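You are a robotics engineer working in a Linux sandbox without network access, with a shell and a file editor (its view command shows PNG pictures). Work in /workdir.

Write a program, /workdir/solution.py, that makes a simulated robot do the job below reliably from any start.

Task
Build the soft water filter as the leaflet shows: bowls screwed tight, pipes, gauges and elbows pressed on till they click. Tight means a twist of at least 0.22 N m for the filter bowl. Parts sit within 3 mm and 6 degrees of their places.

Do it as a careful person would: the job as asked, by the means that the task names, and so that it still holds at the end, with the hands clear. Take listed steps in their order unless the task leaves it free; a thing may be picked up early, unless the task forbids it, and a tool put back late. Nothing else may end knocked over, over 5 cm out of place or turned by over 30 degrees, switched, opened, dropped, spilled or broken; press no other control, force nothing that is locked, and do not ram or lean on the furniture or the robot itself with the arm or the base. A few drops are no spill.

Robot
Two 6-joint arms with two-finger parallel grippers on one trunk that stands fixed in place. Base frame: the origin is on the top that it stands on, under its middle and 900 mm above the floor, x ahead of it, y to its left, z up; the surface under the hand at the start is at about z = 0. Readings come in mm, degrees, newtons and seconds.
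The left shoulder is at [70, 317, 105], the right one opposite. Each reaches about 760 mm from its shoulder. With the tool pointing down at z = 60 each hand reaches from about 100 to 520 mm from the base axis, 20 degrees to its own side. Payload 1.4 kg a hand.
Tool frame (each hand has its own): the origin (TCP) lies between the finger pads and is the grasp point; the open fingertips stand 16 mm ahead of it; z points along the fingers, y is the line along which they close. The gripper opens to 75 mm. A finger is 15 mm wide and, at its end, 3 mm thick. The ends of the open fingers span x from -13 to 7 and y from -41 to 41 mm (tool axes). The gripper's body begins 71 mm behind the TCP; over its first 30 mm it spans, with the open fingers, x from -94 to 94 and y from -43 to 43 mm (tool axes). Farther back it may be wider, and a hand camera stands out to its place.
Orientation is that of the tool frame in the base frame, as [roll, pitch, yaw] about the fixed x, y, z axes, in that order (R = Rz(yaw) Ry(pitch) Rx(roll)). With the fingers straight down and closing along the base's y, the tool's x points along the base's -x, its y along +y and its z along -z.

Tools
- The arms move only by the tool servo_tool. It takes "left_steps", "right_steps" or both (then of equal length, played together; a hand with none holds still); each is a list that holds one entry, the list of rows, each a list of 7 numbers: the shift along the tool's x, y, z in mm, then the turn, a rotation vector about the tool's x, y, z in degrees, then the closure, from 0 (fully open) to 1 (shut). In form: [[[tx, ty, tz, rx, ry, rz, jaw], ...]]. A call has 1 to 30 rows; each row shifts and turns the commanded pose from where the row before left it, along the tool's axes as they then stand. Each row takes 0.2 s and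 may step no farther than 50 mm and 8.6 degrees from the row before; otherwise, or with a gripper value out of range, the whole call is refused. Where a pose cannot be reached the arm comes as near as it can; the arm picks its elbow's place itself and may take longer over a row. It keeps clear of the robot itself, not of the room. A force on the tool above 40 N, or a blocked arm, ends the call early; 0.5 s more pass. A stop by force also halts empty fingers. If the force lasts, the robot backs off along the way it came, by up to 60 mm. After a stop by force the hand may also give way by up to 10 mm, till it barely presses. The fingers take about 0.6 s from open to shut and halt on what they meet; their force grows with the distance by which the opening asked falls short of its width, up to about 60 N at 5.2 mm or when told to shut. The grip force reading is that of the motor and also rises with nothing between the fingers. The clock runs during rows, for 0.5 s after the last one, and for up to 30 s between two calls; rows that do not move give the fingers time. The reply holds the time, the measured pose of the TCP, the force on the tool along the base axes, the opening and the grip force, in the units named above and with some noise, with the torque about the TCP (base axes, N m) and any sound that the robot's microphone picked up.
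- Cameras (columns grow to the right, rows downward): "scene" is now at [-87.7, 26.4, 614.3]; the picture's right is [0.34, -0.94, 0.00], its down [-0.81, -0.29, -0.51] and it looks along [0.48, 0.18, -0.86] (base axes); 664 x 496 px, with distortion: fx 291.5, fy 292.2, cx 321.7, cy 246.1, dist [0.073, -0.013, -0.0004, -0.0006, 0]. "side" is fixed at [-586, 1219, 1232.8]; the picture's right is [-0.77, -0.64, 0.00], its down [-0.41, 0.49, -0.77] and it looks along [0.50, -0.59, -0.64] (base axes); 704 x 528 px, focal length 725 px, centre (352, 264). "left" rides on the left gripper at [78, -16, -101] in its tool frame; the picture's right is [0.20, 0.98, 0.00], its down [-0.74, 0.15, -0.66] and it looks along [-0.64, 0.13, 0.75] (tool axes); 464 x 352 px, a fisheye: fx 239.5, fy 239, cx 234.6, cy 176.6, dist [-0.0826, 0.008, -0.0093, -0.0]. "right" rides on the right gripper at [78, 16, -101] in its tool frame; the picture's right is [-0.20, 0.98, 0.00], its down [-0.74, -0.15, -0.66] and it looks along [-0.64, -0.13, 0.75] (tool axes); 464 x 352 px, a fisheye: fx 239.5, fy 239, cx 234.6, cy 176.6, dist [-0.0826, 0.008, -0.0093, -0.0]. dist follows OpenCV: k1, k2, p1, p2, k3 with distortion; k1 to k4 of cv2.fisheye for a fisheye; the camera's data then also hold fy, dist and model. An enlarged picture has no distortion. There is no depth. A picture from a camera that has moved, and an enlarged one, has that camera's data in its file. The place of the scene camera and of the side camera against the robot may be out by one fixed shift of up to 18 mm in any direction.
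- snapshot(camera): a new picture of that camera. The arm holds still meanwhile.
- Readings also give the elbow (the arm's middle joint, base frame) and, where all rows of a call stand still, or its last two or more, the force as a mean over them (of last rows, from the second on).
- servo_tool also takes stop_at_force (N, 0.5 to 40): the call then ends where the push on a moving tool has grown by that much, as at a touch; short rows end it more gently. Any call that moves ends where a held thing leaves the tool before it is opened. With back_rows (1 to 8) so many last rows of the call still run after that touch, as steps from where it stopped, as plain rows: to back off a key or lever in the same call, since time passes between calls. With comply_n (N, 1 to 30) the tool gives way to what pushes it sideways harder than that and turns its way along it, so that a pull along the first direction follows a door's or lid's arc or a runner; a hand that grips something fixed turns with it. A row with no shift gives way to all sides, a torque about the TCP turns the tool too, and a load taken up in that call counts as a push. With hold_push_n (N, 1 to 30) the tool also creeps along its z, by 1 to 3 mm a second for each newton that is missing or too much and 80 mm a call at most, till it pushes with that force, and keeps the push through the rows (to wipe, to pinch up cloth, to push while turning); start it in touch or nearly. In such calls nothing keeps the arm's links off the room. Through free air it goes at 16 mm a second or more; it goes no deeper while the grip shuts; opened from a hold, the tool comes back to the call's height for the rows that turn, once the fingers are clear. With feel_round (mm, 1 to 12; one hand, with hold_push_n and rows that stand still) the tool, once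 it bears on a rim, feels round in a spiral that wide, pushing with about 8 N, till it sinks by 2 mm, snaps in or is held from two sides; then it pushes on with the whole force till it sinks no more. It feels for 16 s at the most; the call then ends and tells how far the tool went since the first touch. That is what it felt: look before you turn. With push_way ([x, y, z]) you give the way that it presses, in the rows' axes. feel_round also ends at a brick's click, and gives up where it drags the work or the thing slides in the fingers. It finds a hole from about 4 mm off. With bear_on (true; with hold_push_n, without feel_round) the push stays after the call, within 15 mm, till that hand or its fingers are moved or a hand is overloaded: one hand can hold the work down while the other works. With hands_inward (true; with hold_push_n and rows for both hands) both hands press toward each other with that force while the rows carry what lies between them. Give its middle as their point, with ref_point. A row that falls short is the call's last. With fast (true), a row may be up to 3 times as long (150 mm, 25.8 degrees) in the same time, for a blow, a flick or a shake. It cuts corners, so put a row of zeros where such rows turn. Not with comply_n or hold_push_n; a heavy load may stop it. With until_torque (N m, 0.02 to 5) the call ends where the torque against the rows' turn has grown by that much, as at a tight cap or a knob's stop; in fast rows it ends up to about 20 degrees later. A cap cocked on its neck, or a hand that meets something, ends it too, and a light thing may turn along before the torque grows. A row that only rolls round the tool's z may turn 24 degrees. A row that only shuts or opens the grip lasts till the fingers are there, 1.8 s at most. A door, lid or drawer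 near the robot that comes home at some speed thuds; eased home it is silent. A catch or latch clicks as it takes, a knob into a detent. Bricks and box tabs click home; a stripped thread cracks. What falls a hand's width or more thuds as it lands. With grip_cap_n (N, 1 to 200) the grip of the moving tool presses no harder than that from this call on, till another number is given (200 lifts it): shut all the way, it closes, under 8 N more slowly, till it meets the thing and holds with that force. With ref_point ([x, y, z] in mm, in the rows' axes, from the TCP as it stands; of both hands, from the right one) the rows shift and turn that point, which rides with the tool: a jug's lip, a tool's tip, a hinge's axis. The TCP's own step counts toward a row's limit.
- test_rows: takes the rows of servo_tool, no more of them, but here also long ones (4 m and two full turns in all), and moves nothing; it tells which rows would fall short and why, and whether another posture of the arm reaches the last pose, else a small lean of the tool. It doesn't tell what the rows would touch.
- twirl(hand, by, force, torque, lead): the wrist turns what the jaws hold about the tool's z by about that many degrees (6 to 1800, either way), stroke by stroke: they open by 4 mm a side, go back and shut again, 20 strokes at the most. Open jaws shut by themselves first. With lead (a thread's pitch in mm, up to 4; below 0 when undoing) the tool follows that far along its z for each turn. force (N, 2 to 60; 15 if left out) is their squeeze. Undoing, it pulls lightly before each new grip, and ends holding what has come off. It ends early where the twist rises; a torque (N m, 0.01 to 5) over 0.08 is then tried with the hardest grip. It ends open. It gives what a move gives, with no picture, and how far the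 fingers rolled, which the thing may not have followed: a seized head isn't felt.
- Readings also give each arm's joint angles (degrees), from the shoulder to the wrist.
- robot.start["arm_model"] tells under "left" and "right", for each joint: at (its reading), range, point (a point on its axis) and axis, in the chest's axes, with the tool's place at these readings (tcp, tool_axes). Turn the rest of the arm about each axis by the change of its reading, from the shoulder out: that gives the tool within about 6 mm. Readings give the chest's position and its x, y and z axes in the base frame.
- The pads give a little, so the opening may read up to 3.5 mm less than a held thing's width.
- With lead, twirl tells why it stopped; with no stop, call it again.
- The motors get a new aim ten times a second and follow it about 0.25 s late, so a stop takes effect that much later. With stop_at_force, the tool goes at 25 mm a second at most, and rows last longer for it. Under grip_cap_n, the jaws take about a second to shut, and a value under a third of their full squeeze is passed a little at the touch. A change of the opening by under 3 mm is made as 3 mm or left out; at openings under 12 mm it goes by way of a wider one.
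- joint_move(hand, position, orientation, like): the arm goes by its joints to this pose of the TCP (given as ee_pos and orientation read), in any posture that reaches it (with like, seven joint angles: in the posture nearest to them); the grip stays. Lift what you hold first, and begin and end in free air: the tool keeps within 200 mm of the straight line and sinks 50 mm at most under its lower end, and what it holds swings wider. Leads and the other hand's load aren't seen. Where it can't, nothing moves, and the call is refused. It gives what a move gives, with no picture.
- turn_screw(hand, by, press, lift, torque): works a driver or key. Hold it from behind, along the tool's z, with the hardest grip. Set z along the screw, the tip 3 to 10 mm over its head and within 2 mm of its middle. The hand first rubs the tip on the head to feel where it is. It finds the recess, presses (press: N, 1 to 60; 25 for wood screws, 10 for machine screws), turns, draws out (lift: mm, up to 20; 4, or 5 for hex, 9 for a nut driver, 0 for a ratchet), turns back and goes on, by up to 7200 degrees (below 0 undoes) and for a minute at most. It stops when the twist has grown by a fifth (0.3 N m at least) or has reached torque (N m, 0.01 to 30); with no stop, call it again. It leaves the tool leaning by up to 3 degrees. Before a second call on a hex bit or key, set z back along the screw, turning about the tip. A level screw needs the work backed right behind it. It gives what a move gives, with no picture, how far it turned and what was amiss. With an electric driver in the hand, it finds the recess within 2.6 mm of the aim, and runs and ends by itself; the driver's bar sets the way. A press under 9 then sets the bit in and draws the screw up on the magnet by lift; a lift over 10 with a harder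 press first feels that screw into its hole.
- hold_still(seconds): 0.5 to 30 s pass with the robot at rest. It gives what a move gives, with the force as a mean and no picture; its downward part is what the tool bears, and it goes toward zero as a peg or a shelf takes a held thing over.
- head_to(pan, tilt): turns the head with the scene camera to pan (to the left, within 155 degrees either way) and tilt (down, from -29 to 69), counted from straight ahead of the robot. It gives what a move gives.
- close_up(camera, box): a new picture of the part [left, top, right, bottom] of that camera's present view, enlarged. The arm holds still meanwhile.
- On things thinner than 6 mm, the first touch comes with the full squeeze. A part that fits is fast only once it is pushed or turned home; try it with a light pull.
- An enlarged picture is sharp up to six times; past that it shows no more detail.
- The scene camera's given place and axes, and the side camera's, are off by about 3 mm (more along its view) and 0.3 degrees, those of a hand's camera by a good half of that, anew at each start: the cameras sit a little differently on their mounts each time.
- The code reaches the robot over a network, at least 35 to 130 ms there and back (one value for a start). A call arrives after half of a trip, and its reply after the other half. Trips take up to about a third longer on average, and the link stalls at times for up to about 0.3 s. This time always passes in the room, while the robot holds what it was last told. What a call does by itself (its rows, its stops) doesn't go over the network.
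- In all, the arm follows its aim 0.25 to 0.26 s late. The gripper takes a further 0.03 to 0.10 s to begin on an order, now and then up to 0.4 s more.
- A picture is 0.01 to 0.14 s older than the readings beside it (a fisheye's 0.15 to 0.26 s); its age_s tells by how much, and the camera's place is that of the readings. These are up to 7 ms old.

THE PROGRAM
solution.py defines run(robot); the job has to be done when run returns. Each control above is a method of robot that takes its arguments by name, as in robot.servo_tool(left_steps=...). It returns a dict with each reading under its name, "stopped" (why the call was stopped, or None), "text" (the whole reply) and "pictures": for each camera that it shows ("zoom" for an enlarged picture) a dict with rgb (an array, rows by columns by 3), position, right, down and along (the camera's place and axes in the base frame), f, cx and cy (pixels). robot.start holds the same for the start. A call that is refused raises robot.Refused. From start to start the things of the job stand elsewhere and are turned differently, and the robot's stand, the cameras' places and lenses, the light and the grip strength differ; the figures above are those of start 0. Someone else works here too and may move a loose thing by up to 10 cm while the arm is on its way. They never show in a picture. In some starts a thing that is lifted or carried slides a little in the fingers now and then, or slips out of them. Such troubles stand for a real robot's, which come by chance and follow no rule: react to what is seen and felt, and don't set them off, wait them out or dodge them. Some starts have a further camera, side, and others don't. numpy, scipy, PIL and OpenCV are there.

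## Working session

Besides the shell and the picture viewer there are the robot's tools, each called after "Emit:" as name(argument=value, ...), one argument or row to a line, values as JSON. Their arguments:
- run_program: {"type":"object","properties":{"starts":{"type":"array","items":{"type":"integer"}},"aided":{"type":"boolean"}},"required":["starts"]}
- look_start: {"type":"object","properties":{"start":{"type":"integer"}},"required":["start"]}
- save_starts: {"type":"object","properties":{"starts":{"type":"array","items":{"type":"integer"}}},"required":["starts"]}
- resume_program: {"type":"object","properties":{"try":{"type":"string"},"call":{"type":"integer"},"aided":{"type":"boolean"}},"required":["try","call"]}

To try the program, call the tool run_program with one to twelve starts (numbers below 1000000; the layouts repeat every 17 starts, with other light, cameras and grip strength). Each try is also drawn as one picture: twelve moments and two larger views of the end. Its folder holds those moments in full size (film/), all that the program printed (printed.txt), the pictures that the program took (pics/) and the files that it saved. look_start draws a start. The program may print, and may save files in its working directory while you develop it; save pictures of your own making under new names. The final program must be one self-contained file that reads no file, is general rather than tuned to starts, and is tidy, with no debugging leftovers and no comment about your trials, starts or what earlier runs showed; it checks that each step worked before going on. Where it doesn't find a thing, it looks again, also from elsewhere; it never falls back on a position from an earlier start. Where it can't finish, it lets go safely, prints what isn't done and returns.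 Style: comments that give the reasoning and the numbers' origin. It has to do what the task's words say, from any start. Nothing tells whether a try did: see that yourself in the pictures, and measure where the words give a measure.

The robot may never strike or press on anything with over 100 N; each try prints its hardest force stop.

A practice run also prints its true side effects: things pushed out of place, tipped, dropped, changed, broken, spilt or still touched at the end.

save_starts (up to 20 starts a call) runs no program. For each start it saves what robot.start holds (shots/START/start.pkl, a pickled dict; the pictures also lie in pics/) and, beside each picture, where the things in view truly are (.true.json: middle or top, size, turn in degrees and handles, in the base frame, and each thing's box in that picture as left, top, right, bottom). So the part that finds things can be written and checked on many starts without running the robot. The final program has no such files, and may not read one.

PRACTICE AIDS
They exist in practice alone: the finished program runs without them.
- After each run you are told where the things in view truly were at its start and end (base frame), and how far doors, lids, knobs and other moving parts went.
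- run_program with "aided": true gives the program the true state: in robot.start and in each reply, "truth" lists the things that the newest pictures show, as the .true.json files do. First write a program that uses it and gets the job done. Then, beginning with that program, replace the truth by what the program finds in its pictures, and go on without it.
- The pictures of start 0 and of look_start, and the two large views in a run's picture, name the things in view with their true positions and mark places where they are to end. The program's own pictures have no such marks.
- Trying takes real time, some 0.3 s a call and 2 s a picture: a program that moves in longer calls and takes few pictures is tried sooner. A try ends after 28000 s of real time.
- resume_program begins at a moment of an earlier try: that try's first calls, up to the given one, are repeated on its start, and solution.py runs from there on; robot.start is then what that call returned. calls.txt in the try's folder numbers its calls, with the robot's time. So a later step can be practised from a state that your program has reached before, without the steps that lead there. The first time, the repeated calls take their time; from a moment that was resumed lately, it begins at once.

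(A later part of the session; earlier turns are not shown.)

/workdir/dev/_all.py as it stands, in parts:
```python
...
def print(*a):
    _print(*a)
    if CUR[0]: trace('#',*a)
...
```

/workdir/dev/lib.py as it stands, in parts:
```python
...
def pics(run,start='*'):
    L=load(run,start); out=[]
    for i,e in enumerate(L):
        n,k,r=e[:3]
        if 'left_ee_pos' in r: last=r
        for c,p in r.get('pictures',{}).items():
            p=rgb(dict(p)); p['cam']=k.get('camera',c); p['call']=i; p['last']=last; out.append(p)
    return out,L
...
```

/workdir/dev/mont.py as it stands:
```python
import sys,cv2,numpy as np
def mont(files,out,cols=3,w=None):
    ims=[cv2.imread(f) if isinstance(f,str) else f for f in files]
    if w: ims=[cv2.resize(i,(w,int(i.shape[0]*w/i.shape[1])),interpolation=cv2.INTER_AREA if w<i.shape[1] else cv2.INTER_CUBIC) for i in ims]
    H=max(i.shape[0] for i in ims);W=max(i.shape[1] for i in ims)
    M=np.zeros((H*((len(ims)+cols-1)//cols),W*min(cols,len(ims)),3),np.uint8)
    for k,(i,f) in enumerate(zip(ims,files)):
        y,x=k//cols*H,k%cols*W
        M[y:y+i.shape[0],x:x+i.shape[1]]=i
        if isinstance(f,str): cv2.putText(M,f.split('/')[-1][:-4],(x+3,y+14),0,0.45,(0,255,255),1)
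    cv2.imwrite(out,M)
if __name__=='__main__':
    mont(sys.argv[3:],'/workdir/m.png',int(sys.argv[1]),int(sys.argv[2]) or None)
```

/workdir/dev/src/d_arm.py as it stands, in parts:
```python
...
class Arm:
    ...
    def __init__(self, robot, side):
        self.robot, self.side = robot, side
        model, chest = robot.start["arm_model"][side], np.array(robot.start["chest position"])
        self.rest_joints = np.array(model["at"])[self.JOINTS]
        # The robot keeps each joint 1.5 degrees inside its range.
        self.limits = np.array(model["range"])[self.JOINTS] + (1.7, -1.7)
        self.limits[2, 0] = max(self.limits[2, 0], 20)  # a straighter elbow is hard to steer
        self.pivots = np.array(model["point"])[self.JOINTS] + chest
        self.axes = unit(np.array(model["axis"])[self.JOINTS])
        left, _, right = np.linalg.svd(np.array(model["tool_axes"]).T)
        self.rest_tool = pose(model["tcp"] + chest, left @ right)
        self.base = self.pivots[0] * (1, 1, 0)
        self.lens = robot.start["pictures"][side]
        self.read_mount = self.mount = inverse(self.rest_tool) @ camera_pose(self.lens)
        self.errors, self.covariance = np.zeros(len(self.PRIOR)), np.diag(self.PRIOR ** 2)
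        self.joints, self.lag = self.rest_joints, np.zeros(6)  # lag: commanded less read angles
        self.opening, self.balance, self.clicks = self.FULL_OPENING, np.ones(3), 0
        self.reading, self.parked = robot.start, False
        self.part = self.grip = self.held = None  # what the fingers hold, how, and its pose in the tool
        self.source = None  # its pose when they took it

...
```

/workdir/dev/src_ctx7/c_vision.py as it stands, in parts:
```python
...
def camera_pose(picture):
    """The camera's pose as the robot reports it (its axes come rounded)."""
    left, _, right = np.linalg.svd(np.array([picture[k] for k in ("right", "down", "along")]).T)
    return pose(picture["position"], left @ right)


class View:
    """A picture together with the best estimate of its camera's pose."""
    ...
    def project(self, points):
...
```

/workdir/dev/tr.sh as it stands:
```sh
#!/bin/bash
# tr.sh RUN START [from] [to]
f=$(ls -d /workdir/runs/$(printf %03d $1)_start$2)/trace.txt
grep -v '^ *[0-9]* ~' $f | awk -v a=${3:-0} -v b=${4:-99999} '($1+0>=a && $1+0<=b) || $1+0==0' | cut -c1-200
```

Emit:
run_program(
  starts=[52,53,54,55,56,57,59,60,61,62],
)

```text
start 52: the program ran to its end; ended at 1896 s after 1028 calls; force stops 0; side effects: none; picture: runs/030_start52/film.png
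truly, at the start (base frame, mm): filter block middle [331.0, 182.0, 35.0], turned -90.0 degrees; sealing ring middle [335.0, -153.0, 19.0], turned -90.0 degrees; sediment cartridge middle [346.0, 482.0, 47.0], turned -90.0 degrees; sealing ring middle [335.0, -238.0, 19.0], turned -90.0 degrees; carbon cartridge middle [346.0, 567.0, 47.0], turned -90.0 degrees; sealing ring middle [435.0, -238.0, 19.0], turned -90.0 degrees; resin cartridge middle [346.0, 397.0, 47.0], turned -90.0 degrees; filter bowl middle [441.0, 397.0, 55.0], turned -90.0 degrees; filter bowl middle [441.0, 482.0, 55.0], turned -90.0 degrees; filter bowl middle [441.0, 567.0, 55.0], turned -90.0 degrees; inlet elbow middle [246.0, 560.0, 26.0], turned -90.0 degrees; outlet elbow middle [245.0, -235.0, 26.0], turned -90.0 degrees; pressure gauge middle [246.0, 482.0, 27.0], turned -90.0 degrees; link pipe middle [246.0, 404.0, 25.0], turned -90.0 degrees; pressure gauge middle [245.0, -158.0, 27.0], turned -90.0 degrees; link pipe middle [435.0, -148.0, 25.0], turned -90.0 degrees
truly, at the end (base frame, mm): filter block middle [331.0, 183.0, 35.0], turned -90.0 degrees; sealing ring middle [363.0, 272.0, 42.0], turned -16.0 degrees; sediment cartridge middle [363.0, 272.0, 77.0], turned -135.0 degrees; sealing ring middle [364.0, 182.0, 42.0], turned -60.0 degrees; carbon cartridge middle [363.0, 182.0, 77.0], turned -120.0 degrees; sealing ring middle [362.0, 94.0, 42.0], turned -19.0 degrees; resin cartridge middle [362.0, 93.0, 77.0], turned -150.0 degrees; filter bowl middle [363.0, 93.0, 90.0], turned -114.0 degrees; filter bowl middle [363.0, 183.0, 90.0], turned -116.0 degrees; filter bowl middle [363.0, 273.0, 90.0], turned -135.0 degrees; inlet elbow middle [285.0, 331.0, 56.0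], turned -90.0 degrees; outlet elbow middle [284.0, 36.0, 56.0], turned -90.0 degrees; pressure gauge middle [285.0, 85.0, 57.0], turned -90.0 degrees; link pipe middle [285.0, 227.0, 55.0], turned -90.0 degrees; pressure gauge middle [285.0, 281.0, 57.0], turned -90.0 degrees; link pipe middle [285.0, 139.0, 55.0], turned -90.0 degrees
The filter is built.
cpu 360

start 53: the program ran to its end; ended at 2597 s after 1451 calls; force stops 0; side effects: none; picture: runs/030_start53/film.png
truly, at the start (base frame, mm): filter block middle [326.0, 192.0, 35.0], turned -90.0 degrees; sealing ring middle [330.0, -143.0, 19.0], turned -90.0 degrees; sediment cartridge middle [343.0, 492.0, 47.0], turned -90.0 degrees; sealing ring middle [329.0, -228.0, 19.0], turned -90.0 degrees; carbon cartridge middle [343.0, 577.0, 47.0], turned -90.0 degrees; sealing ring middle [429.0, -228.0, 19.0], turned -90.0 degrees; resin cartridge middle [342.0, 407.0, 47.0], turned -90.0 degrees; filter bowl middle [437.0, 407.0, 55.0], turned -90.0 degrees; filter bowl middle [438.0, 492.0, 55.0], turned -90.0 degrees; filter bowl middle [438.0, 577.0, 55.0], turned -90.0 degrees; inlet elbow middle [243.0, 570.0, 26.0], turned -90.0 degrees; outlet elbow middle [239.0, -225.0, 26.0], turned -90.0 degrees; pressure gauge middle [243.0, 493.0, 27.0], turned -90.0 degrees; link pipe middle [242.0, 415.0, 25.0], turned -90.0 degrees; pressure gauge middle [240.0, -147.0, 27.0], turned -90.0 degrees; link pipe middle [430.0, -138.0, 25.0], turned -90.0 degrees
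truly, at the end (base frame, mm): filter block middle [327.0, 193.0, 35.0], turned -90.0 degrees; sealing ring middle [358.0, 283.0, 42.0], turned -55.0 degrees; sediment cartridge middle [360.0, 283.0, 77.0], turned -121.0 degrees; sealing ring middle [359.0, 193.0, 42.0], turned -61.0 degrees; carbon cartridge middle [360.0, 193.0, 77.0], turned -105.0 degrees; sealing ring middle [359.0, 102.0, 42.0], turned -16.0 degrees; resin cartridge middle [359.0, 103.0, 77.0], turned -135.0 degrees; filter bowl middle [359.0, 193.0, 90.0], turned -116.0 degrees; filter bowl middle [359.0, 103.0, 90.0], turned -130.0 degrees; filter bowl middle [360.0, 283.0, 90.0], turned -160.0 degrees; inlet elbow middle [282.0, 341.0, 56.0], turned -90.0 degrees; outlet elbow middle [280.0, 46.0, 56.0], turned -90.0 degrees; pressure gauge middle [281.0, 96.0, 57.0], turned -90.0 degrees; link pipe middle [281.0, 238.0, 55.0], turned -90.0 degrees; pressure gauge middle [282.0, 292.0, 57.0], turned -90.0 degrees; link pipe middle [281.0, 150.0, 55.0], turned -90.0 degrees
sediment bowl: the sediment bowl does not sit as it should
outlet elbow: the outlet elbow lies otherwise than planned for
The filter is built.
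cpu 417

start 54: the program ran to its end; ended at 2202 s after 1172 calls; force stops 0; side effects: none; picture: runs/030_start54/film.png
truly, at the start (base frame, mm): filter block middle [335.0, 180.0, 35.0], turned -90.0 degrees; sealing ring middle [340.0, -155.0, 19.0], turned -90.0 degrees; sediment cartridge middle [350.0, 480.0, 47.0], turned -90.0 degrees; sealing ring middle [340.0, -240.0, 19.0], turned -90.0 degrees; carbon cartridge middle [350.0, 565.0, 47.0], turned -90.0 degrees; sealing ring middle [440.0, -240.0, 19.0], turned -90.0 degrees; resin cartridge middle [350.0, 395.0, 47.0], turned -90.0 degrees; filter bowl middle [445.0, 395.0, 55.0], turned -90.0 degrees; filter bowl middle [445.0, 480.0, 55.0], turned -90.0 degrees; filter bowl middle [445.0, 565.0, 55.0], turned -90.0 degrees; inlet elbow middle [250.0, 558.0, 26.0], turned -90.0 degrees; outlet elbow middle [250.0, -238.0, 26.0], turned -90.0 degrees; pressure gauge middle [250.0, 480.0, 27.0], turned -90.0 degrees; link pipe middle [250.0, 402.0, 25.0], turned -90.0 degrees; pressure gauge middle [250.0, -160.0, 27.0], turned -90.0 degrees; link pipe middle [440.0, -150.0, 25.0], turned -90.0 degrees
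truly, at the end (base frame, mm): filter block middle [335.0, 180.0, 35.0], turned -90.0 degrees; sealing ring middle [368.0, 271.0, 42.0], turned -17.0 degrees; sediment cartridge middle [368.0, 270.0, 77.0], turned -120.0 degrees; sealing ring middle [368.0, 179.0, 42.0], turned -45.0 degrees; carbon cartridge middle [367.0, 180.0, 77.0], turned -120.0 degrees; sealing ring middle [367.0, 91.0, 42.0], turned -12.0 degrees; resin cartridge middle [367.0, 90.0, 77.0], turned -136.0 degrees; filter bowl middle [367.0, 90.0, 90.0], turned -120.0 degrees; filter bowl middle [367.0, 180.0, 90.0], turned -115.0 degrees; filter bowl middle [367.0, 270.0, 90.0], turned -131.0 degrees; inlet elbow middle [354.0, 450.0, 17.0], turned -106.0 degrees; outlet elbow middle [250.0, -237.0, 26.0], turned -90.0 degrees; pressure gauge middle [289.0, 82.0, 57.0], turned -90.0 degrees; link pipe middle [289.0, 224.0, 55.0], turned -90.0 degrees; pressure gauge middle [289.0, 278.0, 57.0], turned -90.0 degrees; link pipe middle [289.0, 136.0, 55.0], turned -90.0 degrees
inlet elbow: the left arm was stopped: stopped in row 16 (left hand): the held thing left the tool; the commanded pose is now the measured one
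inlet elbow: a inlet elbow is not to be seen
inlet elbow: the inlet elbow is not where it was
inlet elbow: a inlet elbow is not to be seen
Not done: inlet elbow, outlet elbow
cpu 402

start 55: the program ran to its end; ended at 1931 s after 1021 calls; force stops 0; side effects: none; picture: runs/030_start55/film.png
truly, at the start (base frame, mm): filter block middle [335.0, 180.0, 35.0], turned -90.0 degrees; sealing ring middle [340.0, -155.0, 19.0], turned -90.0 degrees; sediment cartridge middle [350.0, 480.0, 47.0], turned -90.0 degrees; sealing ring middle [340.0, -240.0, 19.0], turned -90.0 degrees; carbon cartridge middle [350.0, 565.0, 47.0], turned -90.0 degrees; sealing ring middle [440.0, -240.0, 19.0], turned -90.0 degrees; resin cartridge middle [350.0, 395.0, 47.0], turned -90.0 degrees; filter bowl middle [445.0, 395.0, 55.0], turned -90.0 degrees; filter bowl middle [445.0, 480.0, 55.0], turned -90.0 degrees; filter bowl middle [445.0, 565.0, 55.0], turned -90.0 degrees; inlet elbow middle [250.0, 558.0, 26.0], turned -90.0 degrees; outlet elbow middle [250.0, -238.0, 26.0], turned -90.0 degrees; pressure gauge middle [250.0, 480.0, 27.0], turned -90.0 degrees; link pipe middle [250.0, 402.0, 25.0], turned -90.0 degrees; pressure gauge middle [250.0, -160.0, 27.0], turned -90.0 degrees; link pipe middle [440.0, -150.0, 25.0], turned -90.0 degrees
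truly, at the end (base frame, mm): filter block middle [335.0, 181.0, 35.0], turned -90.0 degrees; sealing ring middle [367.0, 272.0, 42.0], turned -29.0 degrees; sediment cartridge middle [368.0, 271.0, 77.0], turned -120.0 degrees; sealing ring middle [368.0, 180.0, 42.0], turned -45.0 degrees; carbon cartridge middle [367.0, 181.0, 77.0], turned -105.0 degrees; sealing ring middle [367.0, 91.0, 42.0], turned -15.0 degrees; resin cartridge middle [368.0, 90.0, 77.0], turned -136.0 degrees; filter bowl middle [367.0, 181.0, 90.0], turned -118.0 degrees; filter bowl middle [367.0, 91.0, 90.0], turned -115.0 degrees; filter bowl middle [368.0, 271.0, 90.0], turned -128.0 degrees; inlet elbow middle [290.0, 328.0, 56.0], turned -89.0 degrees; outlet elbow middle [289.0, 33.0, 56.0], turned -90.0 degrees; pressure gauge middle [289.0, 83.0, 57.0], turned -90.0 degrees; link pipe middle [289.0, 225.0, 55.0], turned -90.0 degrees; pressure gauge middle [290.0, 279.0, 57.0], turned -90.0 degrees; link pipe middle [289.0, 137.0, 55.0], turned -90.0 degrees
outlet elbow: the outlet elbow lies otherwise than planned for
The filter is built.
cpu 355

start 56: the program ran to its end; ended at 2067 s after 1153 calls; force stops 0; side effects: none; picture: runs/030_start56/film.png
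truly, at the start (base frame, mm): filter block middle [319.0, 191.0, 35.0], turned -90.0 degrees; sealing ring middle [324.0, -144.0, 19.0], turned -90.0 degrees; sediment cartridge middle [334.0, 491.0, 47.0], turned -90.0 degrees; sealing ring middle [324.0, -229.0, 19.0], turned -90.0 degrees; carbon cartridge middle [334.0, 576.0, 47.0], turned -90.0 degrees; sealing ring middle [424.0, -229.0, 19.0], turned -90.0 degrees; resin cartridge middle [334.0, 406.0, 47.0], turned -90.0 degrees; filter bowl middle [429.0, 406.0, 55.0], turned -90.0 degrees; filter bowl middle [429.0, 491.0, 55.0], turned -90.0 degrees; filter bowl middle [429.0, 576.0, 55.0], turned -90.0 degrees; inlet elbow middle [234.0, 568.0, 26.0], turned -90.0 degrees; outlet elbow middle [234.0, -227.0, 26.0], turned -90.0 degrees; pressure gauge middle [234.0, 491.0, 27.0], turned -90.0 degrees; link pipe middle [234.0, 413.0, 25.0], turned -90.0 degrees; pressure gauge middle [234.0, -149.0, 27.0], turned -90.0 degrees; link pipe middle [424.0, -139.0, 25.0], turned -90.0 degrees
truly, at the end (base frame, mm): filter block middle [320.0, 192.0, 35.0], turned -90.0 degrees; sealing ring middle [351.0, 283.0, 42.0], turned -28.0 degrees; sediment cartridge middle [352.0, 282.0, 77.0], turned -122.0 degrees; sealing ring middle [352.0, 192.0, 42.0], turned -60.0 degrees; carbon cartridge middle [351.0, 192.0, 77.0], turned -104.0 degrees; sealing ring middle [351.0, 101.0, 42.0], turned -17.0 degrees; resin cartridge middle [352.0, 101.0, 77.0], turned -150.0 degrees; filter bowl middle [352.0, 192.0, 90.0], turned -116.0 degrees; filter bowl middle [352.0, 102.0, 90.0], turned -114.0 degrees; filter bowl middle [352.0, 282.0, 90.0], turned -129.0 degrees; inlet elbow middle [274.0, 339.0, 56.0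], turned -90.0 degrees; outlet elbow middle [274.0, 44.0, 56.0], turned -90.0 degrees; pressure gauge middle [274.0, 94.0, 57.0], turned -91.0 degrees; link pipe middle [274.0, 236.0, 55.0], turned -90.0 degrees; pressure gauge middle [274.0, 290.0, 57.0], turned -90.0 degrees; link pipe middle [274.0, 148.0, 55.0], turned -90.0 degrees
The filter is built.
cpu 380

start 57: the program ran to its end; ended at 1991 s after 1094 calls; force stops 0; side effects: none; picture: runs/030_start57/film.png
truly, at the start (base frame, mm): filter block middle [335.0, 180.0, 35.0], turned -90.0 degrees; sealing ring middle [340.0, -155.0, 19.0], turned -90.0 degrees; sediment cartridge middle [350.0, 480.0, 47.0], turned -90.0 degrees; sealing ring middle [340.0, -240.0, 19.0], turned -90.0 degrees; carbon cartridge middle [350.0, 565.0, 47.0], turned -90.0 degrees; sealing ring middle [440.0, -240.0, 19.0], turned -90.0 degrees; resin cartridge middle [350.0, 395.0, 47.0], turned -90.0 degrees; filter bowl middle [445.0, 395.0, 55.0], turned -90.0 degrees; filter bowl middle [445.0, 480.0, 55.0], turned -90.0 degrees; filter bowl middle [445.0, 565.0, 55.0], turned -90.0 degrees; inlet elbow middle [250.0, 558.0, 26.0], turned -90.0 degrees; outlet elbow middle [250.0, -238.0, 26.0], turned -90.0 degrees; pressure gauge middle [250.0, 480.0, 27.0], turned -90.0 degrees; link pipe middle [250.0, 402.0, 25.0], turned -90.0 degrees; pressure gauge middle [250.0, -160.0, 27.0], turned -90.0 degrees; link pipe middle [440.0, -150.0, 25.0], turned -90.0 degrees
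truly, at the end (base frame, mm): filter block middle [335.0, 180.0, 35.0], turned -90.0 degrees; sealing ring middle [367.0, 272.0, 42.0], turned -19.0 degrees; sediment cartridge middle [366.0, 271.0, 77.0], turned -120.0 degrees; sealing ring middle [367.0, 180.0, 42.0], turned -43.0 degrees; carbon cartridge middle [367.0, 180.0, 77.0], turned -120.0 degrees; sealing ring middle [366.0, 91.0, 42.0], turned -17.0 degrees; resin cartridge middle [366.0, 91.0, 77.0], turned -136.0 degrees; filter bowl middle [367.0, 180.0, 90.0], turned -116.0 degrees; filter bowl middle [367.0, 90.0, 90.0], turned 140.0 degrees; filter bowl middle [367.0, 270.0, 90.0], turned -160.0 degrees; inlet elbow middle [289.0, 328.0, 56.0], turned -90.0 degrees; outlet elbow middle [289.0, 33.0, 56.0], turned -90.0 degrees; pressure gauge middle [289.0, 82.0, 57.0], turned -90.0 degrees; link pipe middle [289.0, 224.0, 55.0], turned -90.0 degrees; pressure gauge middle [289.0, 278.0, 57.0], turned -90.0 degrees; link pipe middle [289.0, 136.0, 55.0], turned -90.0 degrees
resin bowl: the bowl is not where it was
The filter is built.
cpu 376

start 59: the program ran to its end; ended at 1859 s after 1046 calls; force stops 0; side effects: none; picture: runs/030_start59/film.png
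truly, at the start (base frame, mm): filter block middle [307.0, 188.0, 35.0], turned -90.0 degrees; sealing ring middle [312.0, -147.0, 19.0], turned -90.0 degrees; sediment cartridge middle [322.0, 488.0, 47.0], turned -90.0 degrees; sealing ring middle [312.0, -232.0, 19.0], turned -90.0 degrees; carbon cartridge middle [322.0, 573.0, 47.0], turned -90.0 degrees; sealing ring middle [412.0, -232.0, 19.0], turned -90.0 degrees; resin cartridge middle [322.0, 403.0, 47.0], turned -90.0 degrees; filter bowl middle [417.0, 403.0, 55.0], turned -90.0 degrees; filter bowl middle [417.0, 488.0, 55.0], turned -90.0 degrees; filter bowl middle [417.0, 573.0, 55.0], turned -90.0 degrees; inlet elbow middle [222.0, 565.0, 26.0], turned -90.0 degrees; outlet elbow middle [222.0, -230.0, 26.0], turned -90.0 degrees; pressure gauge middle [222.0, 488.0, 27.0], turned -90.0 degrees; link pipe middle [222.0, 410.0, 25.0], turned -90.0 degrees; pressure gauge middle [222.0, -152.0, 27.0], turned -90.0 degrees; link pipe middle [412.0, -142.0, 25.0], turned -90.0 degrees
truly, at the end (base frame, mm): filter block middle [307.0, 189.0, 35.0], turned -90.0 degrees; sealing ring middle [338.0, 279.0, 42.0], turned -25.0 degrees; sediment cartridge middle [339.0, 279.0, 77.0], turned -140.0 degrees; sealing ring middle [339.0, 188.0, 42.0], turned -74.0 degrees; carbon cartridge middle [338.0, 189.0, 77.0], turned -120.0 degrees; sealing ring middle [338.0, 99.0, 42.0], turned -16.0 degrees; resin cartridge middle [338.0, 99.0, 77.0], turned -150.0 degrees; filter bowl middle [339.0, 99.0, 90.0], turned -112.0 degrees; filter bowl middle [339.0, 189.0, 90.0], turned -116.0 degrees; filter bowl middle [339.0, 279.0, 90.0], turned -146.0 degrees; inlet elbow middle [261.0, 336.0, 56.0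], turned -90.0 degrees; outlet elbow middle [261.0, 41.0, 56.0], turned -90.0 degrees; pressure gauge middle [261.0, 91.0, 57.0], turned -90.0 degrees; link pipe middle [261.0, 233.0, 55.0], turned -90.0 degrees; pressure gauge middle [261.0, 287.0, 57.0], turned -90.0 degrees; link pipe middle [261.0, 145.0, 55.0], turned -90.0 degrees
The filter is built.
cpu 373

start 60: the program ran to its end; ended at 2079 s after 1221 calls; force stops 0; side effects: none; picture: runs/030_start60/film.png
truly, at the start (base frame, mm): filter block middle [327.0, 187.0, 35.0], turned -89.0 degrees; sealing ring middle [334.0, -148.0, 19.0], turned -89.0 degrees; sediment cartridge middle [339.0, 487.0, 47.0], turned -89.0 degrees; sealing ring middle [335.0, -233.0, 19.0], turned -89.0 degrees; carbon cartridge middle [338.0, 572.0, 47.0], turned -89.0 degrees; sealing ring middle [435.0, -232.0, 19.0], turned -89.0 degrees; resin cartridge middle [340.0, 402.0, 47.0], turned -89.0 degrees; filter bowl middle [435.0, 403.0, 55.0], turned -89.0 degrees; filter bowl middle [434.0, 488.0, 55.0], turned -89.0 degrees; filter bowl middle [433.0, 573.0, 55.0], turned -89.0 degrees; inlet elbow middle [238.0, 564.0, 26.0], turned -89.0 degrees; outlet elbow middle [245.0, -231.0, 26.0], turned -89.0 degrees; pressure gauge middle [239.0, 486.0, 27.0], turned -89.0 degrees; link pipe middle [240.0, 408.0, 25.0], turned -89.0 degrees; pressure gauge middle [245.0, -154.0, 27.0], turned -89.0 degrees; link pipe middle [434.0, -142.0, 25.0], turned -89.0 degrees
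truly, at the end (base frame, mm): filter block middle [327.0, 188.0, 35.0], turned -89.0 degrees; sealing ring middle [357.0, 280.0, 42.0], turned -28.0 degrees; sediment cartridge middle [358.0, 278.0, 77.0], turned -119.0 degrees; sealing ring middle [361.0, 188.0, 42.0], turned -59.0 degrees; carbon cartridge middle [359.0, 189.0, 77.0], turned -104.0 degrees; sealing ring middle [359.0, 98.0, 42.0], turned -14.0 degrees; resin cartridge middle [359.0, 98.0, 77.0], turned -135.0 degrees; filter bowl middle [360.0, 98.0, 90.0], turned -114.0 degrees; filter bowl middle [359.0, 188.0, 90.0], turned -130.0 degrees; filter bowl middle [358.0, 278.0, 90.0], turned -147.0 degrees; inlet elbow middle [280.0, 335.0, 56.0], turned -89.0 degrees; outlet elbow middle [283.0, 40.0, 56.0], turned -89.0 degrees; pressure gauge middle [282.0, 90.0, 57.0], turned -89.0 degrees; link pipe middle [281.0, 232.0, 55.0], turned -89.0 degrees; pressure gauge middle [280.0, 286.0, 57.0], turned -89.0 degrees; link pipe middle [282.0, 144.0, 55.0], turned -89.0 degrees
outlet elbow: the outlet elbow lies otherwise than planned for
The filter is built.
cpu 364

start 61: the program ran to its end; ended at 1872 s after 1022 calls; force stops 0; side effects: none; picture: runs/030_start61/film.png
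truly, at the start (base frame, mm): filter block middle [308.0, 189.0, 35.0], turned -91.0 degrees; sealing ring middle [305.0, -146.0, 19.0], turned -91.0 degrees; sediment cartridge middle [330.0, 488.0, 47.0], turned -91.0 degrees; sealing ring middle [303.0, -231.0, 19.0], turned -91.0 degrees; carbon cartridge middle [333.0, 573.0, 47.0], turned -91.0 degrees; sealing ring middle [403.0, -234.0, 19.0], turned -91.0 degrees; resin cartridge middle [328.0, 403.0, 47.0], turned -91.0 degrees; filter bowl middle [423.0, 401.0, 55.0], turned -91.0 degrees; filter bowl middle [425.0, 486.0, 55.0], turned -91.0 degrees; filter bowl middle [427.0, 571.0, 55.0], turned -91.0 degrees; inlet elbow middle [232.0, 568.0, 26.0], turned -91.0 degrees; outlet elbow middle [213.0, -227.0, 26.0], turned -91.0 degrees; pressure gauge middle [231.0, 491.0, 27.0], turned -91.0 degrees; link pipe middle [229.0, 413.0, 25.0], turned -91.0 degrees; pressure gauge middle [215.0, -149.0, 27.0], turned -91.0 degrees; link pipe middle [405.0, -144.0, 25.0], turned -91.0 degrees
truly, at the end (base frame, mm): filter block middle [309.0, 190.0, 35.0], turned -91.0 degrees; sealing ring middle [342.0, 279.0, 42.0], turned -10.0 degrees; sediment cartridge middle [343.0, 279.0, 77.0], turned -122.0 degrees; sealing ring middle [337.0, 99.0, 42.0], turned -50.0 degrees; carbon cartridge middle [340.0, 189.0, 77.0], turned -107.0 degrees; sealing ring middle [340.0, 190.0, 42.0], turned -27.0 degrees; resin cartridge middle [339.0, 99.0, 77.0], turned -137.0 degrees; filter bowl middle [338.0, 99.0, 90.0], turned -115.0 degrees; filter bowl middle [341.0, 189.0, 90.0], turned -130.0 degrees; filter bowl middle [343.0, 279.0, 90.0], turned -133.0 degrees; inlet elbow middle [266.0, 339.0, 56.0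], turned -91.0 degrees; outlet elbow middle [259.0, 44.0, 56.0], turned -91.0 degrees; pressure gauge middle [260.0, 93.0, 57.0], turned -92.0 degrees; link pipe middle [264.0, 235.0, 55.0], turned -91.0 degrees; pressure gauge middle [265.0, 289.0, 57.0], turned -91.0 degrees; link pipe middle [261.0, 147.0, 55.0], turned -91.0 degrees
carbon bowl: the bowl is not where it was
The filter is built.
cpu 387

start 62: the program ran to its end; ended at 1907 s after 1038 calls; force stops 0; side effects: none; picture: runs/030_start62/film.png
truly, at the start (base frame, mm): filter block middle [335.0, 180.0, 35.0], turned -90.0 degrees; sealing ring middle [340.0, -155.0, 19.0], turned -90.0 degrees; sediment cartridge middle [350.0, 480.0, 47.0], turned -90.0 degrees; sealing ring middle [340.0, -240.0, 19.0], turned -90.0 degrees; carbon cartridge middle [350.0, 565.0, 47.0], turned -90.0 degrees; sealing ring middle [440.0, -240.0, 19.0], turned -90.0 degrees; resin cartridge middle [350.0, 395.0, 47.0], turned -90.0 degrees; filter bowl middle [445.0, 395.0, 55.0], turned -90.0 degrees; filter bowl middle [445.0, 480.0, 55.0], turned -90.0 degrees; filter bowl middle [445.0, 565.0, 55.0], turned -90.0 degrees; inlet elbow middle [250.0, 558.0, 26.0], turned -90.0 degrees; outlet elbow middle [250.0, -238.0, 26.0], turned -90.0 degrees; pressure gauge middle [250.0, 480.0, 27.0], turned -90.0 degrees; link pipe middle [250.0, 402.0, 25.0], turned -90.0 degrees; pressure gauge middle [250.0, -160.0, 27.0], turned -90.0 degrees; link pipe middle [440.0, -150.0, 25.0], turned -90.0 degrees
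truly, at the end (base frame, mm): filter block middle [335.0, 181.0, 35.0], turned -90.0 degrees; sealing ring middle [367.0, 271.0, 42.0], turned -25.0 degrees; sediment cartridge middle [367.0, 270.0, 77.0], turned -135.0 degrees; sealing ring middle [367.0, 181.0, 42.0], turned -51.0 degrees; carbon cartridge middle [367.0, 180.0, 77.0], turned -105.0 degrees; sealing ring middle [366.0, 90.0, 42.0], turned -15.0 degrees; resin cartridge middle [366.0, 91.0, 77.0], turned -150.0 degrees; filter bowl middle [367.0, 181.0, 90.0], turned -117.0 degrees; filter bowl middle [367.0, 91.0, 90.0], turned -116.0 degrees; filter bowl middle [367.0, 271.0, 90.0], turned -145.0 degrees; inlet elbow middle [289.0, 328.0, 56.0], turned -90.0 degrees; outlet elbow middle [289.0, 33.0, 56.0], turned -90.0 degrees; pressure gauge middle [289.0, 83.0, 57.0], turned -90.0 degrees; link pipe middle [289.0, 225.0, 55.0], turned -90.0 degrees; pressure gauge middle [289.0, 279.0, 57.0], turned -90.0 degrees; link pipe middle [289.0, 137.0, 55.0], turned -90.0 degrees
The filter is built.
cpu 357
```

```bash
cd /workdir/dev; ./tr.sh 30 53 | awk '/SEAT sediment bowl/{p=1} /SEAT first link/{p=0} p' | grep -v -E "block|slid\?|other\?|askew|gripped" | cut -c1-150 | head -120
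```

```text
 600  SEAT sediment bowl left [441.3 589.1   9.8] pitch 45 yaw 45.1 -15.1 cost 1.7 1.5 0.20
 604    inspect bowl [-1.   1.1 -1.2 -0.2 -0.5  0. ] [440.4 590.2   8.5] s0.86 c0.64 v1.00 q0.65 n127
 606    inspect bowl [ 0.2 -0.  -0.2  0.  -0.2 -0. ] [440.8 590.4   9.2] s0.82 c0.59 v1.00 q0.58 n120
 609    held bowl [ 1.7  1.7 -2.3  1.1 -0.7 -0. ] [55.   0.6 67. ] s0.74 c0.77 v0.80 q0.62 n87
 612    held bowl [ 0.9 -0.3 -0.5  0.1 -0.  -0. ] [54.6  0.5 68.1] s0.67 c0.93 v0.80 q0.64 n79
 613    offset [-2.1  1.1 13.8]
 617    held bowl [-0.   0.  -0.1  0.1  0.2  0. ] [54.7  0.5 68.1] s0.70 c0.95 v0.80 q0.68 n83
 618    offset [-0.   0.4 -1. ]
 619    entered 70.0 62.7 [0.0, 1.3, 0.8]
 620    lowered 10.7 [-1.1  0.6 10.5] [0.3, 0.0, 0.4]
 621    held bowl [ 0.4 -0.  -0.2 -0.7  0.   0.1] [54.6  0.6 68.5] s0.64 c0.87 v0.81 q0.58 n76
 622    offset [-1.6  0.2 -1.5]
 625    held bowl [ 0.1 -0.1 -0.2 -0.2  0.3  0.1] [54.7  0.6 68.8] s0.66 c0.87 v0.81 q0.60 n79
 626    offset [-0.1  0.3 -0.6]
 631    review [-2.5  0.3  7.7] 5.5 0.05 s0.73 c0.81 v0.95 q0.63 n101
 651    review [-0.6  1.5  1.8] 0.79 -0.04 s0.74 c0.56 v1.00 q0.52 n107
 672    review [-0.1  0.   1.2] 0.59 -0.02 s0.80 c0.64 v1.00 q0.60 n115
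 695    review [-0.4  1.2  0.6] 0.30 -0.01 s0.76 c0.67 v1.00 q0.58 n109
 716    review [-0.1  0.4  0.8] 0.44 -0.00 s0.76 c0.66 v1.00 q0.58 n109
 737    review [0.7 0.5 0.8] 0.44 -0.01 s0.82 c0.65 v1.00 q0.62 n118
 757    review [1.2 1.6 0.7] 0.35 -0.01 s0.80 c0.66 v1.00 q0.61 n115
 778    review [1.  1.4 0.9] 0.46 0.01 s0.76 c0.66 v1.00 q0.58 n110
 791    twist 8 0.12 0.03 -0.19 53.9
 799    review [1.2 0.9 0.8] 0.37 0.01 s0.78 c0.64 v1.00 q0.59 n113
 820    review [-0.5 -0.3  0.9] 0.46 0.01 s0.78 c0.65 v1.00 q0.59 n112
 840    review [-0.8  1.1  0.8] 0.46 0.01 s0.84 c0.67 v1.00 q0.65 n121
 862    review [-0.5  1.   0.8] 0.40 0.02 s0.80 c0.66 v1.00 q0.61 n115
 882    review [-0.   1.6  0.9] 0.44 0.03 s0.78 c0.67 v1.00 q0.60 n112
 903    review [-1.2  0.6  1. ] 0.50 0.03 s0.78 c0.67 v1.00 q0.60 n113
 923    review [-0.9  0.6  0.8] 0.39 0.03 s0.79 c0.65 v1.00 q0.60 n114
 943    review [-0.7  1.5  0.8] 0.43 0.04 s0.81 c0.66 v1.00 q0.62 n117
 963    review [-1.6  1.6  0.8] 0.33 0.05 s0.70 c0.68 v1.00 q0.55 n101
 963  # sediment bowl: the sediment bowl does not sit as it should
 965  SEAT sediment bowl left [361.3 295.2  43.5] pitch 22 yaw -30.0 -15.1 cost 0.16 0.17 0.20
 969    inspect bowl [-0.2 -0.3 -0.6 -0.   0.2 -0. ] [361.1 294.9  42.9] s0.83 c0.76 v1.00 q0.69 n122
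 971    inspect bowl [ 0.3 -0.5  0.3  0.1 -0.2 -0. ] [361.4 294.4  43.2] s0.78 c0.76 v1.00 q0.65 n114
 974    held bowl [-0.2 -0.7  0.2 -0.5  0.   0.1] [30.  -0.5 80.3] s0.81 c0.75 v0.81 q0.66 n95
 975    route top 415.4 gap -2.8 needed -22.8
 977    held bowl [ 0.8  0.3  0.6  0.3 -0.6 -0. ] [29.1 -0.  80. ] s0.82 c0.87 v0.85 q0.75 n102
 978    offset [ 0.5  0.5 17.9]
 982    held bowl [-0.  -0.3  0.1 -0.2  0.   0. ] [29.  -0.3 80. ] s0.83 c0.87 v0.85 q0.76 n103
 983    offset [-0.4 -1.1 -0.8]
 985    held bowl [ 0.  -0.2 -0.  -0.1 -0.   0. ] [29.  -0.4 80. ] s0.80 c0.87 v0.83 q0.73 n97
 986    offset [ 0.2 -0.4  0.4]
 987    entered 70.0 63.8 [0.7, 0.4, -0.1]
 988    lowered 10.7 [-0.8  0.4 11.2] [0.8, 0.2, -0.3]
 989    held bowl [ 0.1 -0.  -0.   0.  -0.   0. ] [28.9 -0.4 80.1] s0.77 c0.78 v0.85 q0.65 n96
 990    offset [-1.   0.4  0.2]
 992    held bowl [-0.   0.1 -0.   0.1 -0.  -0. ] [28.9 -0.3 80.1] s0.76 c0.77 v0.85 q0.64 n94
 993    offset [-0.6  0.3  0.1]
 998    review [-0.6  0.   8.4] 0.41 0.01 s0.73 c0.80 v1.00 q0.63 n107
1017    review [0.2 0.8 7.6] 0.55 -0.01 s0.87 c0.67 v1.00 q0.67 n126
1037    review [0.2 0.8 6.4] 0.42 0.00 s0.81 c0.67 v1.00 q0.62 n116
1058    review [-0.   0.7  5.4] 0.43 0.01 s0.86 c0.65 v1.00 q0.65 n124
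1078    review [-0.   0.7  4.2] 0.42 0.02 s0.78 c0.66 v1.00 q0.60 n113
1098    review [0.  0.8 3.1] 0.38 0.03 s0.78 c0.67 v1.00 q0.60 n113
1118    review [0.  0.6 2. ] 0.51 0.03 s0.80 c0.65 v1.00 q0.61 n115
1130    twist 11 0.16 0.06 -1.5 53.9
1131    twist 10 0.21 0.06 -1.5 53.9
1132    twist 9 0.27 0.06 -1.7 53.9
1133    twist 8 0.37 0.06 -1.8 53.9
1134    twist 7 0.41 0.06 -1.8 53.9
1138    review [0.1 0.4 0.7] 0.56 0.02 s0.79 c0.71 v1.00 q0.63 n114
1139    checkpoint first link pipe 1139
```

```bash
cd /workdir/dev; ./tr.sh 30 54 | awk '/SEAT inlet elbow/{p=1} p' | cut -c1-170 | head -40
```

```text
1094  SEAT inlet elbow left [357.  434.9   9.7] pitch 15 yaw -7.1 -89.9 cost 0.01 0.09 2.1
1097    block left [ 0.6  0.3  0.4  0.  -0.1 -0.1] s1.00 c0.85 v0.16 q0.29 n70
1098    other? [-1.6 -2.1 -0.2 -0.1  0.1  3.4] s0.31 c0.65 v1.00 q0.23 n38 0.31
1098    inspect inlet elbow [-1.7 -3.  -0.1 -0.   0.1  0.9] [355.3 431.9   9.5] s0.31 c0.61 v1.00 q0.23 n38
1098  # inlet elbow: the inlet elbow is not where it was
1168  # inlet elbow: a inlet elbow is not to be seen
1172  # Not done: inlet elbow, outlet elbow
```

```bash
cd /workdir/dev; ./tr.sh 30 54 | awk '/SEAT inlet elbow/{p=1} p' | cut -c1-170 | head -3;  ./tr.sh 30 54 1000 1094 | cut -c1-170 | tail -22; cat sh.py | head -40; cat lib.py
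```

```text
1094  SEAT inlet elbow left [357.  434.9   9.7] pitch 15 yaw -7.1 -89.9 cost 0.01 0.09 2.1
1097    block left [ 0.6  0.3  0.4  0.  -0.1 -0.1] s1.00 c0.85 v0.16 q0.29 n70
1098    other? [-1.6 -2.1 -0.2 -0.1  0.1  3.4] s0.31 c0.65 v1.00 q0.23 n38 0.31
1040  # inlet elbow: a inlet elbow is not to be seen
1094    found inlet elbow [357.  434.9   9.7] 0.52
1094  SEAT inlet elbow left [357.  434.9   9.7] pitch 15 yaw -7.1 -89.9 cost 0.01 0.09 2.1
# python3 sh.py RUN START call call ... : overlays of the traced fits at those calls (or plain pictures)
from lib import *
run,st=int(sys.argv[1]),sys.argv[2]; L=load(run,st); F=fits(run,st,L); ims=[]
for c in sys.argv[3:]:
    plain=c.endswith('p'); c=int(c.rstrip('p')); G=[] if plain else [f for f in F if f.call==c][-6:]
    for f in G: ims.append(show(f,text='%d %s %s'%(c,f.kind[:8],f.text[-30:]),size=440))
    if not G:
        for p in L[c][2].get('pictures',{}).values():
            im=rgb(p)['rgb'][...,::-1]; im=cv2.resize(im,(440,int(440*im.shape[0]/im.shape[1]))); cv2.putText(im,str(c),(3,14),0,.5,(255,255,0),1); ims.append(im)
mont(ims,'/workdir/m.png',4)
import glob,pickle,time,sys,json
_src=''.join(open(f).read() for f in sorted(glob.glob('/workdir/dev/src/*.py')))+open('/workdir/dev/wrap.py').read()
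open('/workdir/dev/_all.py','w').write(_src)
exec(compile(_src,'/workdir/dev/_all.py','exec'))
from mont import mont
def folder(run,start='*'): return glob.glob(f'/workdir/runs/{run:03d}_start{start}')[0]
def rgb(p):
    if 'rgb' not in p: p['rgb']=cv2.imdecode(p['png'],1)
    return p
def load(run,start='*'): return pickle.load(open(folder(run,start)+'/log.pkl','rb'))
def pics(run,start='*'):
    L=load(run,start); out=[]
    for i,e in enumerate(L):
        n,k,r=e[:3]
        if 'left_ee_pos' in r: last=r
        for c,p in r.get('pictures',{}).items():
            p=rgb(dict(p)); p['cam']=k.get('camera',c); p['call']=i; p['last']=last; out.append(p)
    return out,L
def readtool(p,h=None):
    from scipy.spatial.transform import Rotation as Rot
    h=h or p['cam']; return pose(p['last'][h+'_ee_pos'],Rot.from_euler('xyz',p['last'][h+'_orientation'],degrees=True).as_matrix())
def show(fits,vi=0,crop=True,size=460,view=None,text=None):
    fits=fits if isinstance(fits,list) else [fits]; v=view or (fits[0].views[vi] if isinstance(fits[0],Rec) else fits[0].view); im=v.picture['rgb'][...,::-1].copy(); U=[]
    for f in fits:
        eye=v.frame[:3,3]; rows=f.shape.outline(apply(inverse(f.frame),eye)); X=apply(f.frame,rows[:,:3]); hid=hidden(eye,X,f.bodies); U+=list(zip(v.project(X),hid))
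    P=np.array([u for u,_ in U]); H,W=im.shape[:2]; x0=y0=0; s=size/max(H,W)
    if crop:
        lo=np.clip(P.min(0),0,[W,H]);hi=np.clip(P.max(0),0,[W,H]); c=(lo+hi)/2; r=min(max((hi-lo).max()*.7,10),max(H,W)/2); x0,y0=c-r; s=size/(2*r)
    M=np.array([[s,0,-x0*s],[0,s,-y0*s]]); im=cv2.warpAffine(im,M,(size,size if crop else int(H*s)),flags=cv2.INTER_CUBIC)
    for u,hid in U:
        if np.abs(u).max()<5000: cv2.circle(im,(int((u[0]-x0)*s*16),int((u[1]-y0)*s*16)),14,(0,0,255) if hid else (0,255,255),-1,cv2.LINE_AA,4)
    cv2.putText(im,text or str(fits[0]),(3,im.shape[0]-6),0,.45,(255,255,0),1)
    return im
def truth(st,cam='scene'):
    d=json.load(open(glob.glob(f'/workdir/shots/{st}/**/*{cam}*.true.json',recursive=True)[0])); return d if isinstance(d,list) else d['things']
class Rec: pass
def fits(run,start='*',L=None):
    L=L or load(run,start); out=[]; S={**ALLSOL(),'palm':BODY_SOLIDS[:1]}
    for call,s,vs,kind,fr,guess,prior,bod in pickle.load(open(folder(run,start)+'/fits.pkl','rb')):
        r=Rec(); r.call,r.text,r.kind,r.frame,r.guess,r.prior=call,s,kind,fr,guess,prior; r.shape={**SHAPES,'block':BLOCK,'tips':FINGERTIPS}[kind]; r.bodies=[(f,S[k]) for f,k in bod]; r.vs=vs; r.L=L; out.append(r)
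    return out
Rec.views=property(lambda r:[View(rgb(r.L[i[0]][2]['pictures'][i[1]]),f) for i,f in r.vs])
```

```bash
cd /workdir/dev; ./tr.sh 30 54 900 1000 | cut -c1-170 | tail -22; python3 sh.py 30 54 1098 1098p; cat t32.py; cat mont.py
```

```text
 941    offset [-1.1 -0.2 18.1]
 943    held gauge [-0.1  0.1 -0.  -0.   0.1 -0. ] [18.2 -0.  33.4] s0.95 c0.73 v0.78 q0.77 n121
 944    block left [0.6 0.8 0.  0.1 0.  0.1] s0.99 c0.94 v0.21 q0.40 n91
 944    offset [-0.7 -0.3 -0.9]
 945    entered 13.6 6.1 [0.2, 0.3, -0.3]
 946    lowered 0 [0.3 0.1 1. ] [1.2, -0.6, 2.6]
 947    pressed 8 [-1.  -0.9 -0.6] [-0.5, 0.2, 10.4] 31.7
 948    pressed 12 [-0.9 -0.7 -0.8] [-0.5, -1.2, 10.2] 31.7
 949    pressed 16 [-2.  -1.7 -1.3] [-1.2, 0.9, 13.9] 31.7
 950     ! servo_tool None ['heard: snap']
 950    pressed 20 [-1.9 -1.4 -2.8] [0.1, -1.6, 17.1] 31.7
 954    block left [ 0.2  0.9  0.6  0.1  0.1 -0. ] s0.95 c0.88 v0.17 q0.29 n70
 955    review [-0.5 -0.7  0.6] 0.09 0.00 s0.95 c0.89 v1.00 q0.88 n147
 956    checkpoint inlet elbow 956
 956  SEAT free spot left [257.7 546.5  11.6] pitch 45 yaw -269.8 30.1 cost 1.7 0.37 0.00
 960    inspect inlet elbow [ 0.5 -4.3 -0.6 -0.4  0.1  0.3] [258.3 542.2  11. ] s0.98 c0.74 v1.00 q0.80 n101
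 962    inspect inlet elbow [ 1.4 -0.8 -0.1  0.3  0.3 -0.2] [259.9 541.9  11.3] s1.00 c0.63 v1.00 q0.74 n96
 966    gripped 16.8 58.1
 967    slid? inlet elbow [-1.3  0.4 -0.7 -5.1  0.2 -0.2] s1.00 c0.49 v0.56 q0.64 n49 0.84
 967    held inlet elbow [-1.3  0.4 -0.7 -5.1  0.2 -0.2] [16.2  0.3 25.3] s1.00 c0.49 v0.56 q0.64 n49
 969     ! servo_tool stopped in row 16 (left hand): the held thing left the tool; the commanded pose is now the measured one ['stopped in row 16 (left hand): the held th
 969  # inlet elbow: the left arm was stopped: stopped in row 16 (left hand): the held thing left the tool; the commanded pose is now the measured one
from lib import *
class Rb: pass
def ck(run,st,tag):
    R=Rb(); R.start=load(run,st)[0][2]; return restore(R,'%03d_start%d'%(run,st),tag)
def why(S,tool,g,lift=12):
    arm=S.arm; gap=S.gap(hand_solids(tool,g.width+14)); j=arm.solve(tool)
    if j is None: return 'gap%.0f noik'%gap
    a=arm.solve(raised(tool,lift),j)
    return 'gap%.0f room%.0f foot%.1f/%s oh%.0f'%(gap,arm.room(j),arm.foot_gap(j),'%.1f'%arm.foot_gap(a) if a is not None else None,S.overhang(hand_solids(tool,g.width+14)))
if __name__=='__main__':
  for st in (34,47):
    B=ck(26,st,'first link pipe'); b=B.bench; arm=b.arms[0]; seat=b.seats[9]
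    part=max(b.loose('link pipe'),key=lambda p:p.frame[1,3]); S=Space(b,arm,part); print(st,part.frame[:3,3],arm.errors[:15])
    for g in [Grip(11,8,0,p,50) for p in (-22,-15,-8,0,8,15,22,30,38)]:
        print(g.pitch,[why(S,spun(part.frame,s)@g.frame,g) for s in (0,180)],'|',[why(S,spun(b.place_of(seat),s)@g.frame,g) for s in (0,180)])
    for g in [Grip(11,8,90,p,18) for p in (-15,0,15,30)]:
        print('across',g.pitch,[why(S,spun(part.frame,s)@g.frame,g) for s in (0,180)],'|',[why(S,spun(b.place_of(seat),s)@g.frame,g) for s in (0,180)])
import sys,cv2,numpy as np
def mont(files,out,cols=3,w=None):
    ims=[cv2.imread(f) if isinstance(f,str) else f for f in files]
    if w: ims=[cv2.resize(i,(w,int(i.shape[0]*w/i.shape[1])),interpolation=cv2.INTER_AREA if w<i.shape[1] else cv2.INTER_CUBIC) for i in ims]
    H=max(i.shape[0] for i in ims);W=max(i.shape[1] for i in ims)
    M=np.zeros((H*((len(ims)+cols-1)//cols),W*min(cols,len(ims)),3),np.uint8)
    for k,(i,f) in enumerate(zip(ims,files)):
        y,x=k//cols*H,k%cols*W
        M[y:y+i.shape[0],x:x+i.shape[1]]=i
        if isinstance(f,str): cv2.putText(M,f.split('/')[-1][:-4],(x+3,y+14),0,0.45,(0,255,255),1)
    cv2.imwrite(out,M)
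if __name__=='__main__':
    mont(sys.argv[3:],'/workdir/m.png',int(sys.argv[1]),int(sys.argv[2]) or None)
```

View /workdir/m.png

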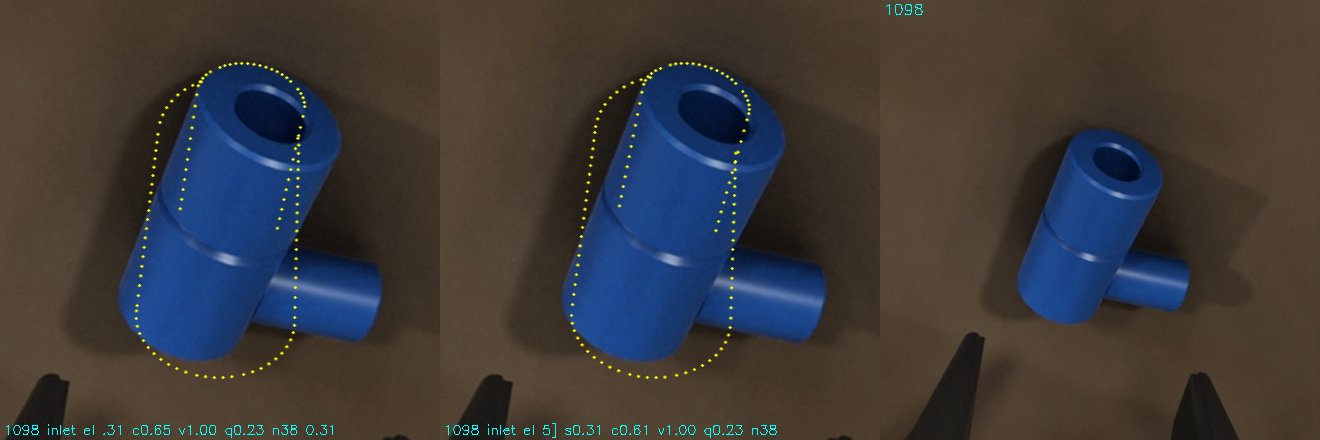

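```bash
cd /workdir/dev; python3 - <<'EOF'
from lib import *
P,L=pics(30,54)
ims=[]
for p in P:
    if p['call']>969 and p['cam']=='scene' or p['call'] in (1094,1098):
        print(p['call'],p['cam'],p['rgb'].shape,np.round(p['position']),p['along'])
        v=View(p,camera_pose(p)); u=v.project(np.array([354,450,17.]))
        if (u>0).all() and (u<v.size).all() and len(ims)<6:
            s=p['f']/np.linalg.norm(np.array(p['position'])-[354,450,17]); r=45*s
            M=np.array([[200/r,0,-(u[0]-r)*200/r],[0,200/r,-(u[1]-r)*200/r]])
            im=cv2.warpAffine(p['rgb'][...,::-1],M,(400,400),flags=cv2.INTER_CUBIC); cv2.putText(im,str(p['call']),(3,14),0,.5,(255,255,0),1); ims.append(im)
mont(ims,'/workdir/m.png',3)
EOF
ls ../runs/030_start54/film
```

```text
974 scene (498, 664, 3) [-78.  34. 628.] [ 0.6  0.2 -0.8]
975 scene (498, 664, 3) [-78.  34. 628.] [ 0.6  0.2 -0.8]
976 scene (498, 664, 3) [-78.  34. 628.] [ 0.6  0.2 -0.8]
1045 scene (498, 664, 3) [-78.  34. 628.] [ 0.6  0.2 -0.8]
1046 scene (498, 664, 3) [-78.  34. 628.] [ 0.6  0.2 -0.8]
1047 scene (498, 664, 3) [-78.  34. 628.] [ 0.6  0.2 -0.8]
1094 left (464, 464, 3) [171. 493. 263.] [ 0.8  0.2 -0.6]
1098 left (464, 464, 3) [244. 446. 148.] [ 0.8  0.  -0.5]
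1102 scene (498, 664, 3) [-78.  34. 628.] [ 0.6  0.2 -0.8]
1103 scene (498, 664, 3) [-78.  34. 628.] [ 0.6  0.2 -0.8]
1104 scene (498, 664, 3) [-78.  34. 628.] [ 0.6  0.2 -0.8]
00_0s.png
01_36s.png
02_132s.png
03_214s.png
04_330s.png
05_525s.png
06_727s.png
07_1114s.png
08_1307s.png
09_1527s.png
10_1894s.png
11_2202s.png
```

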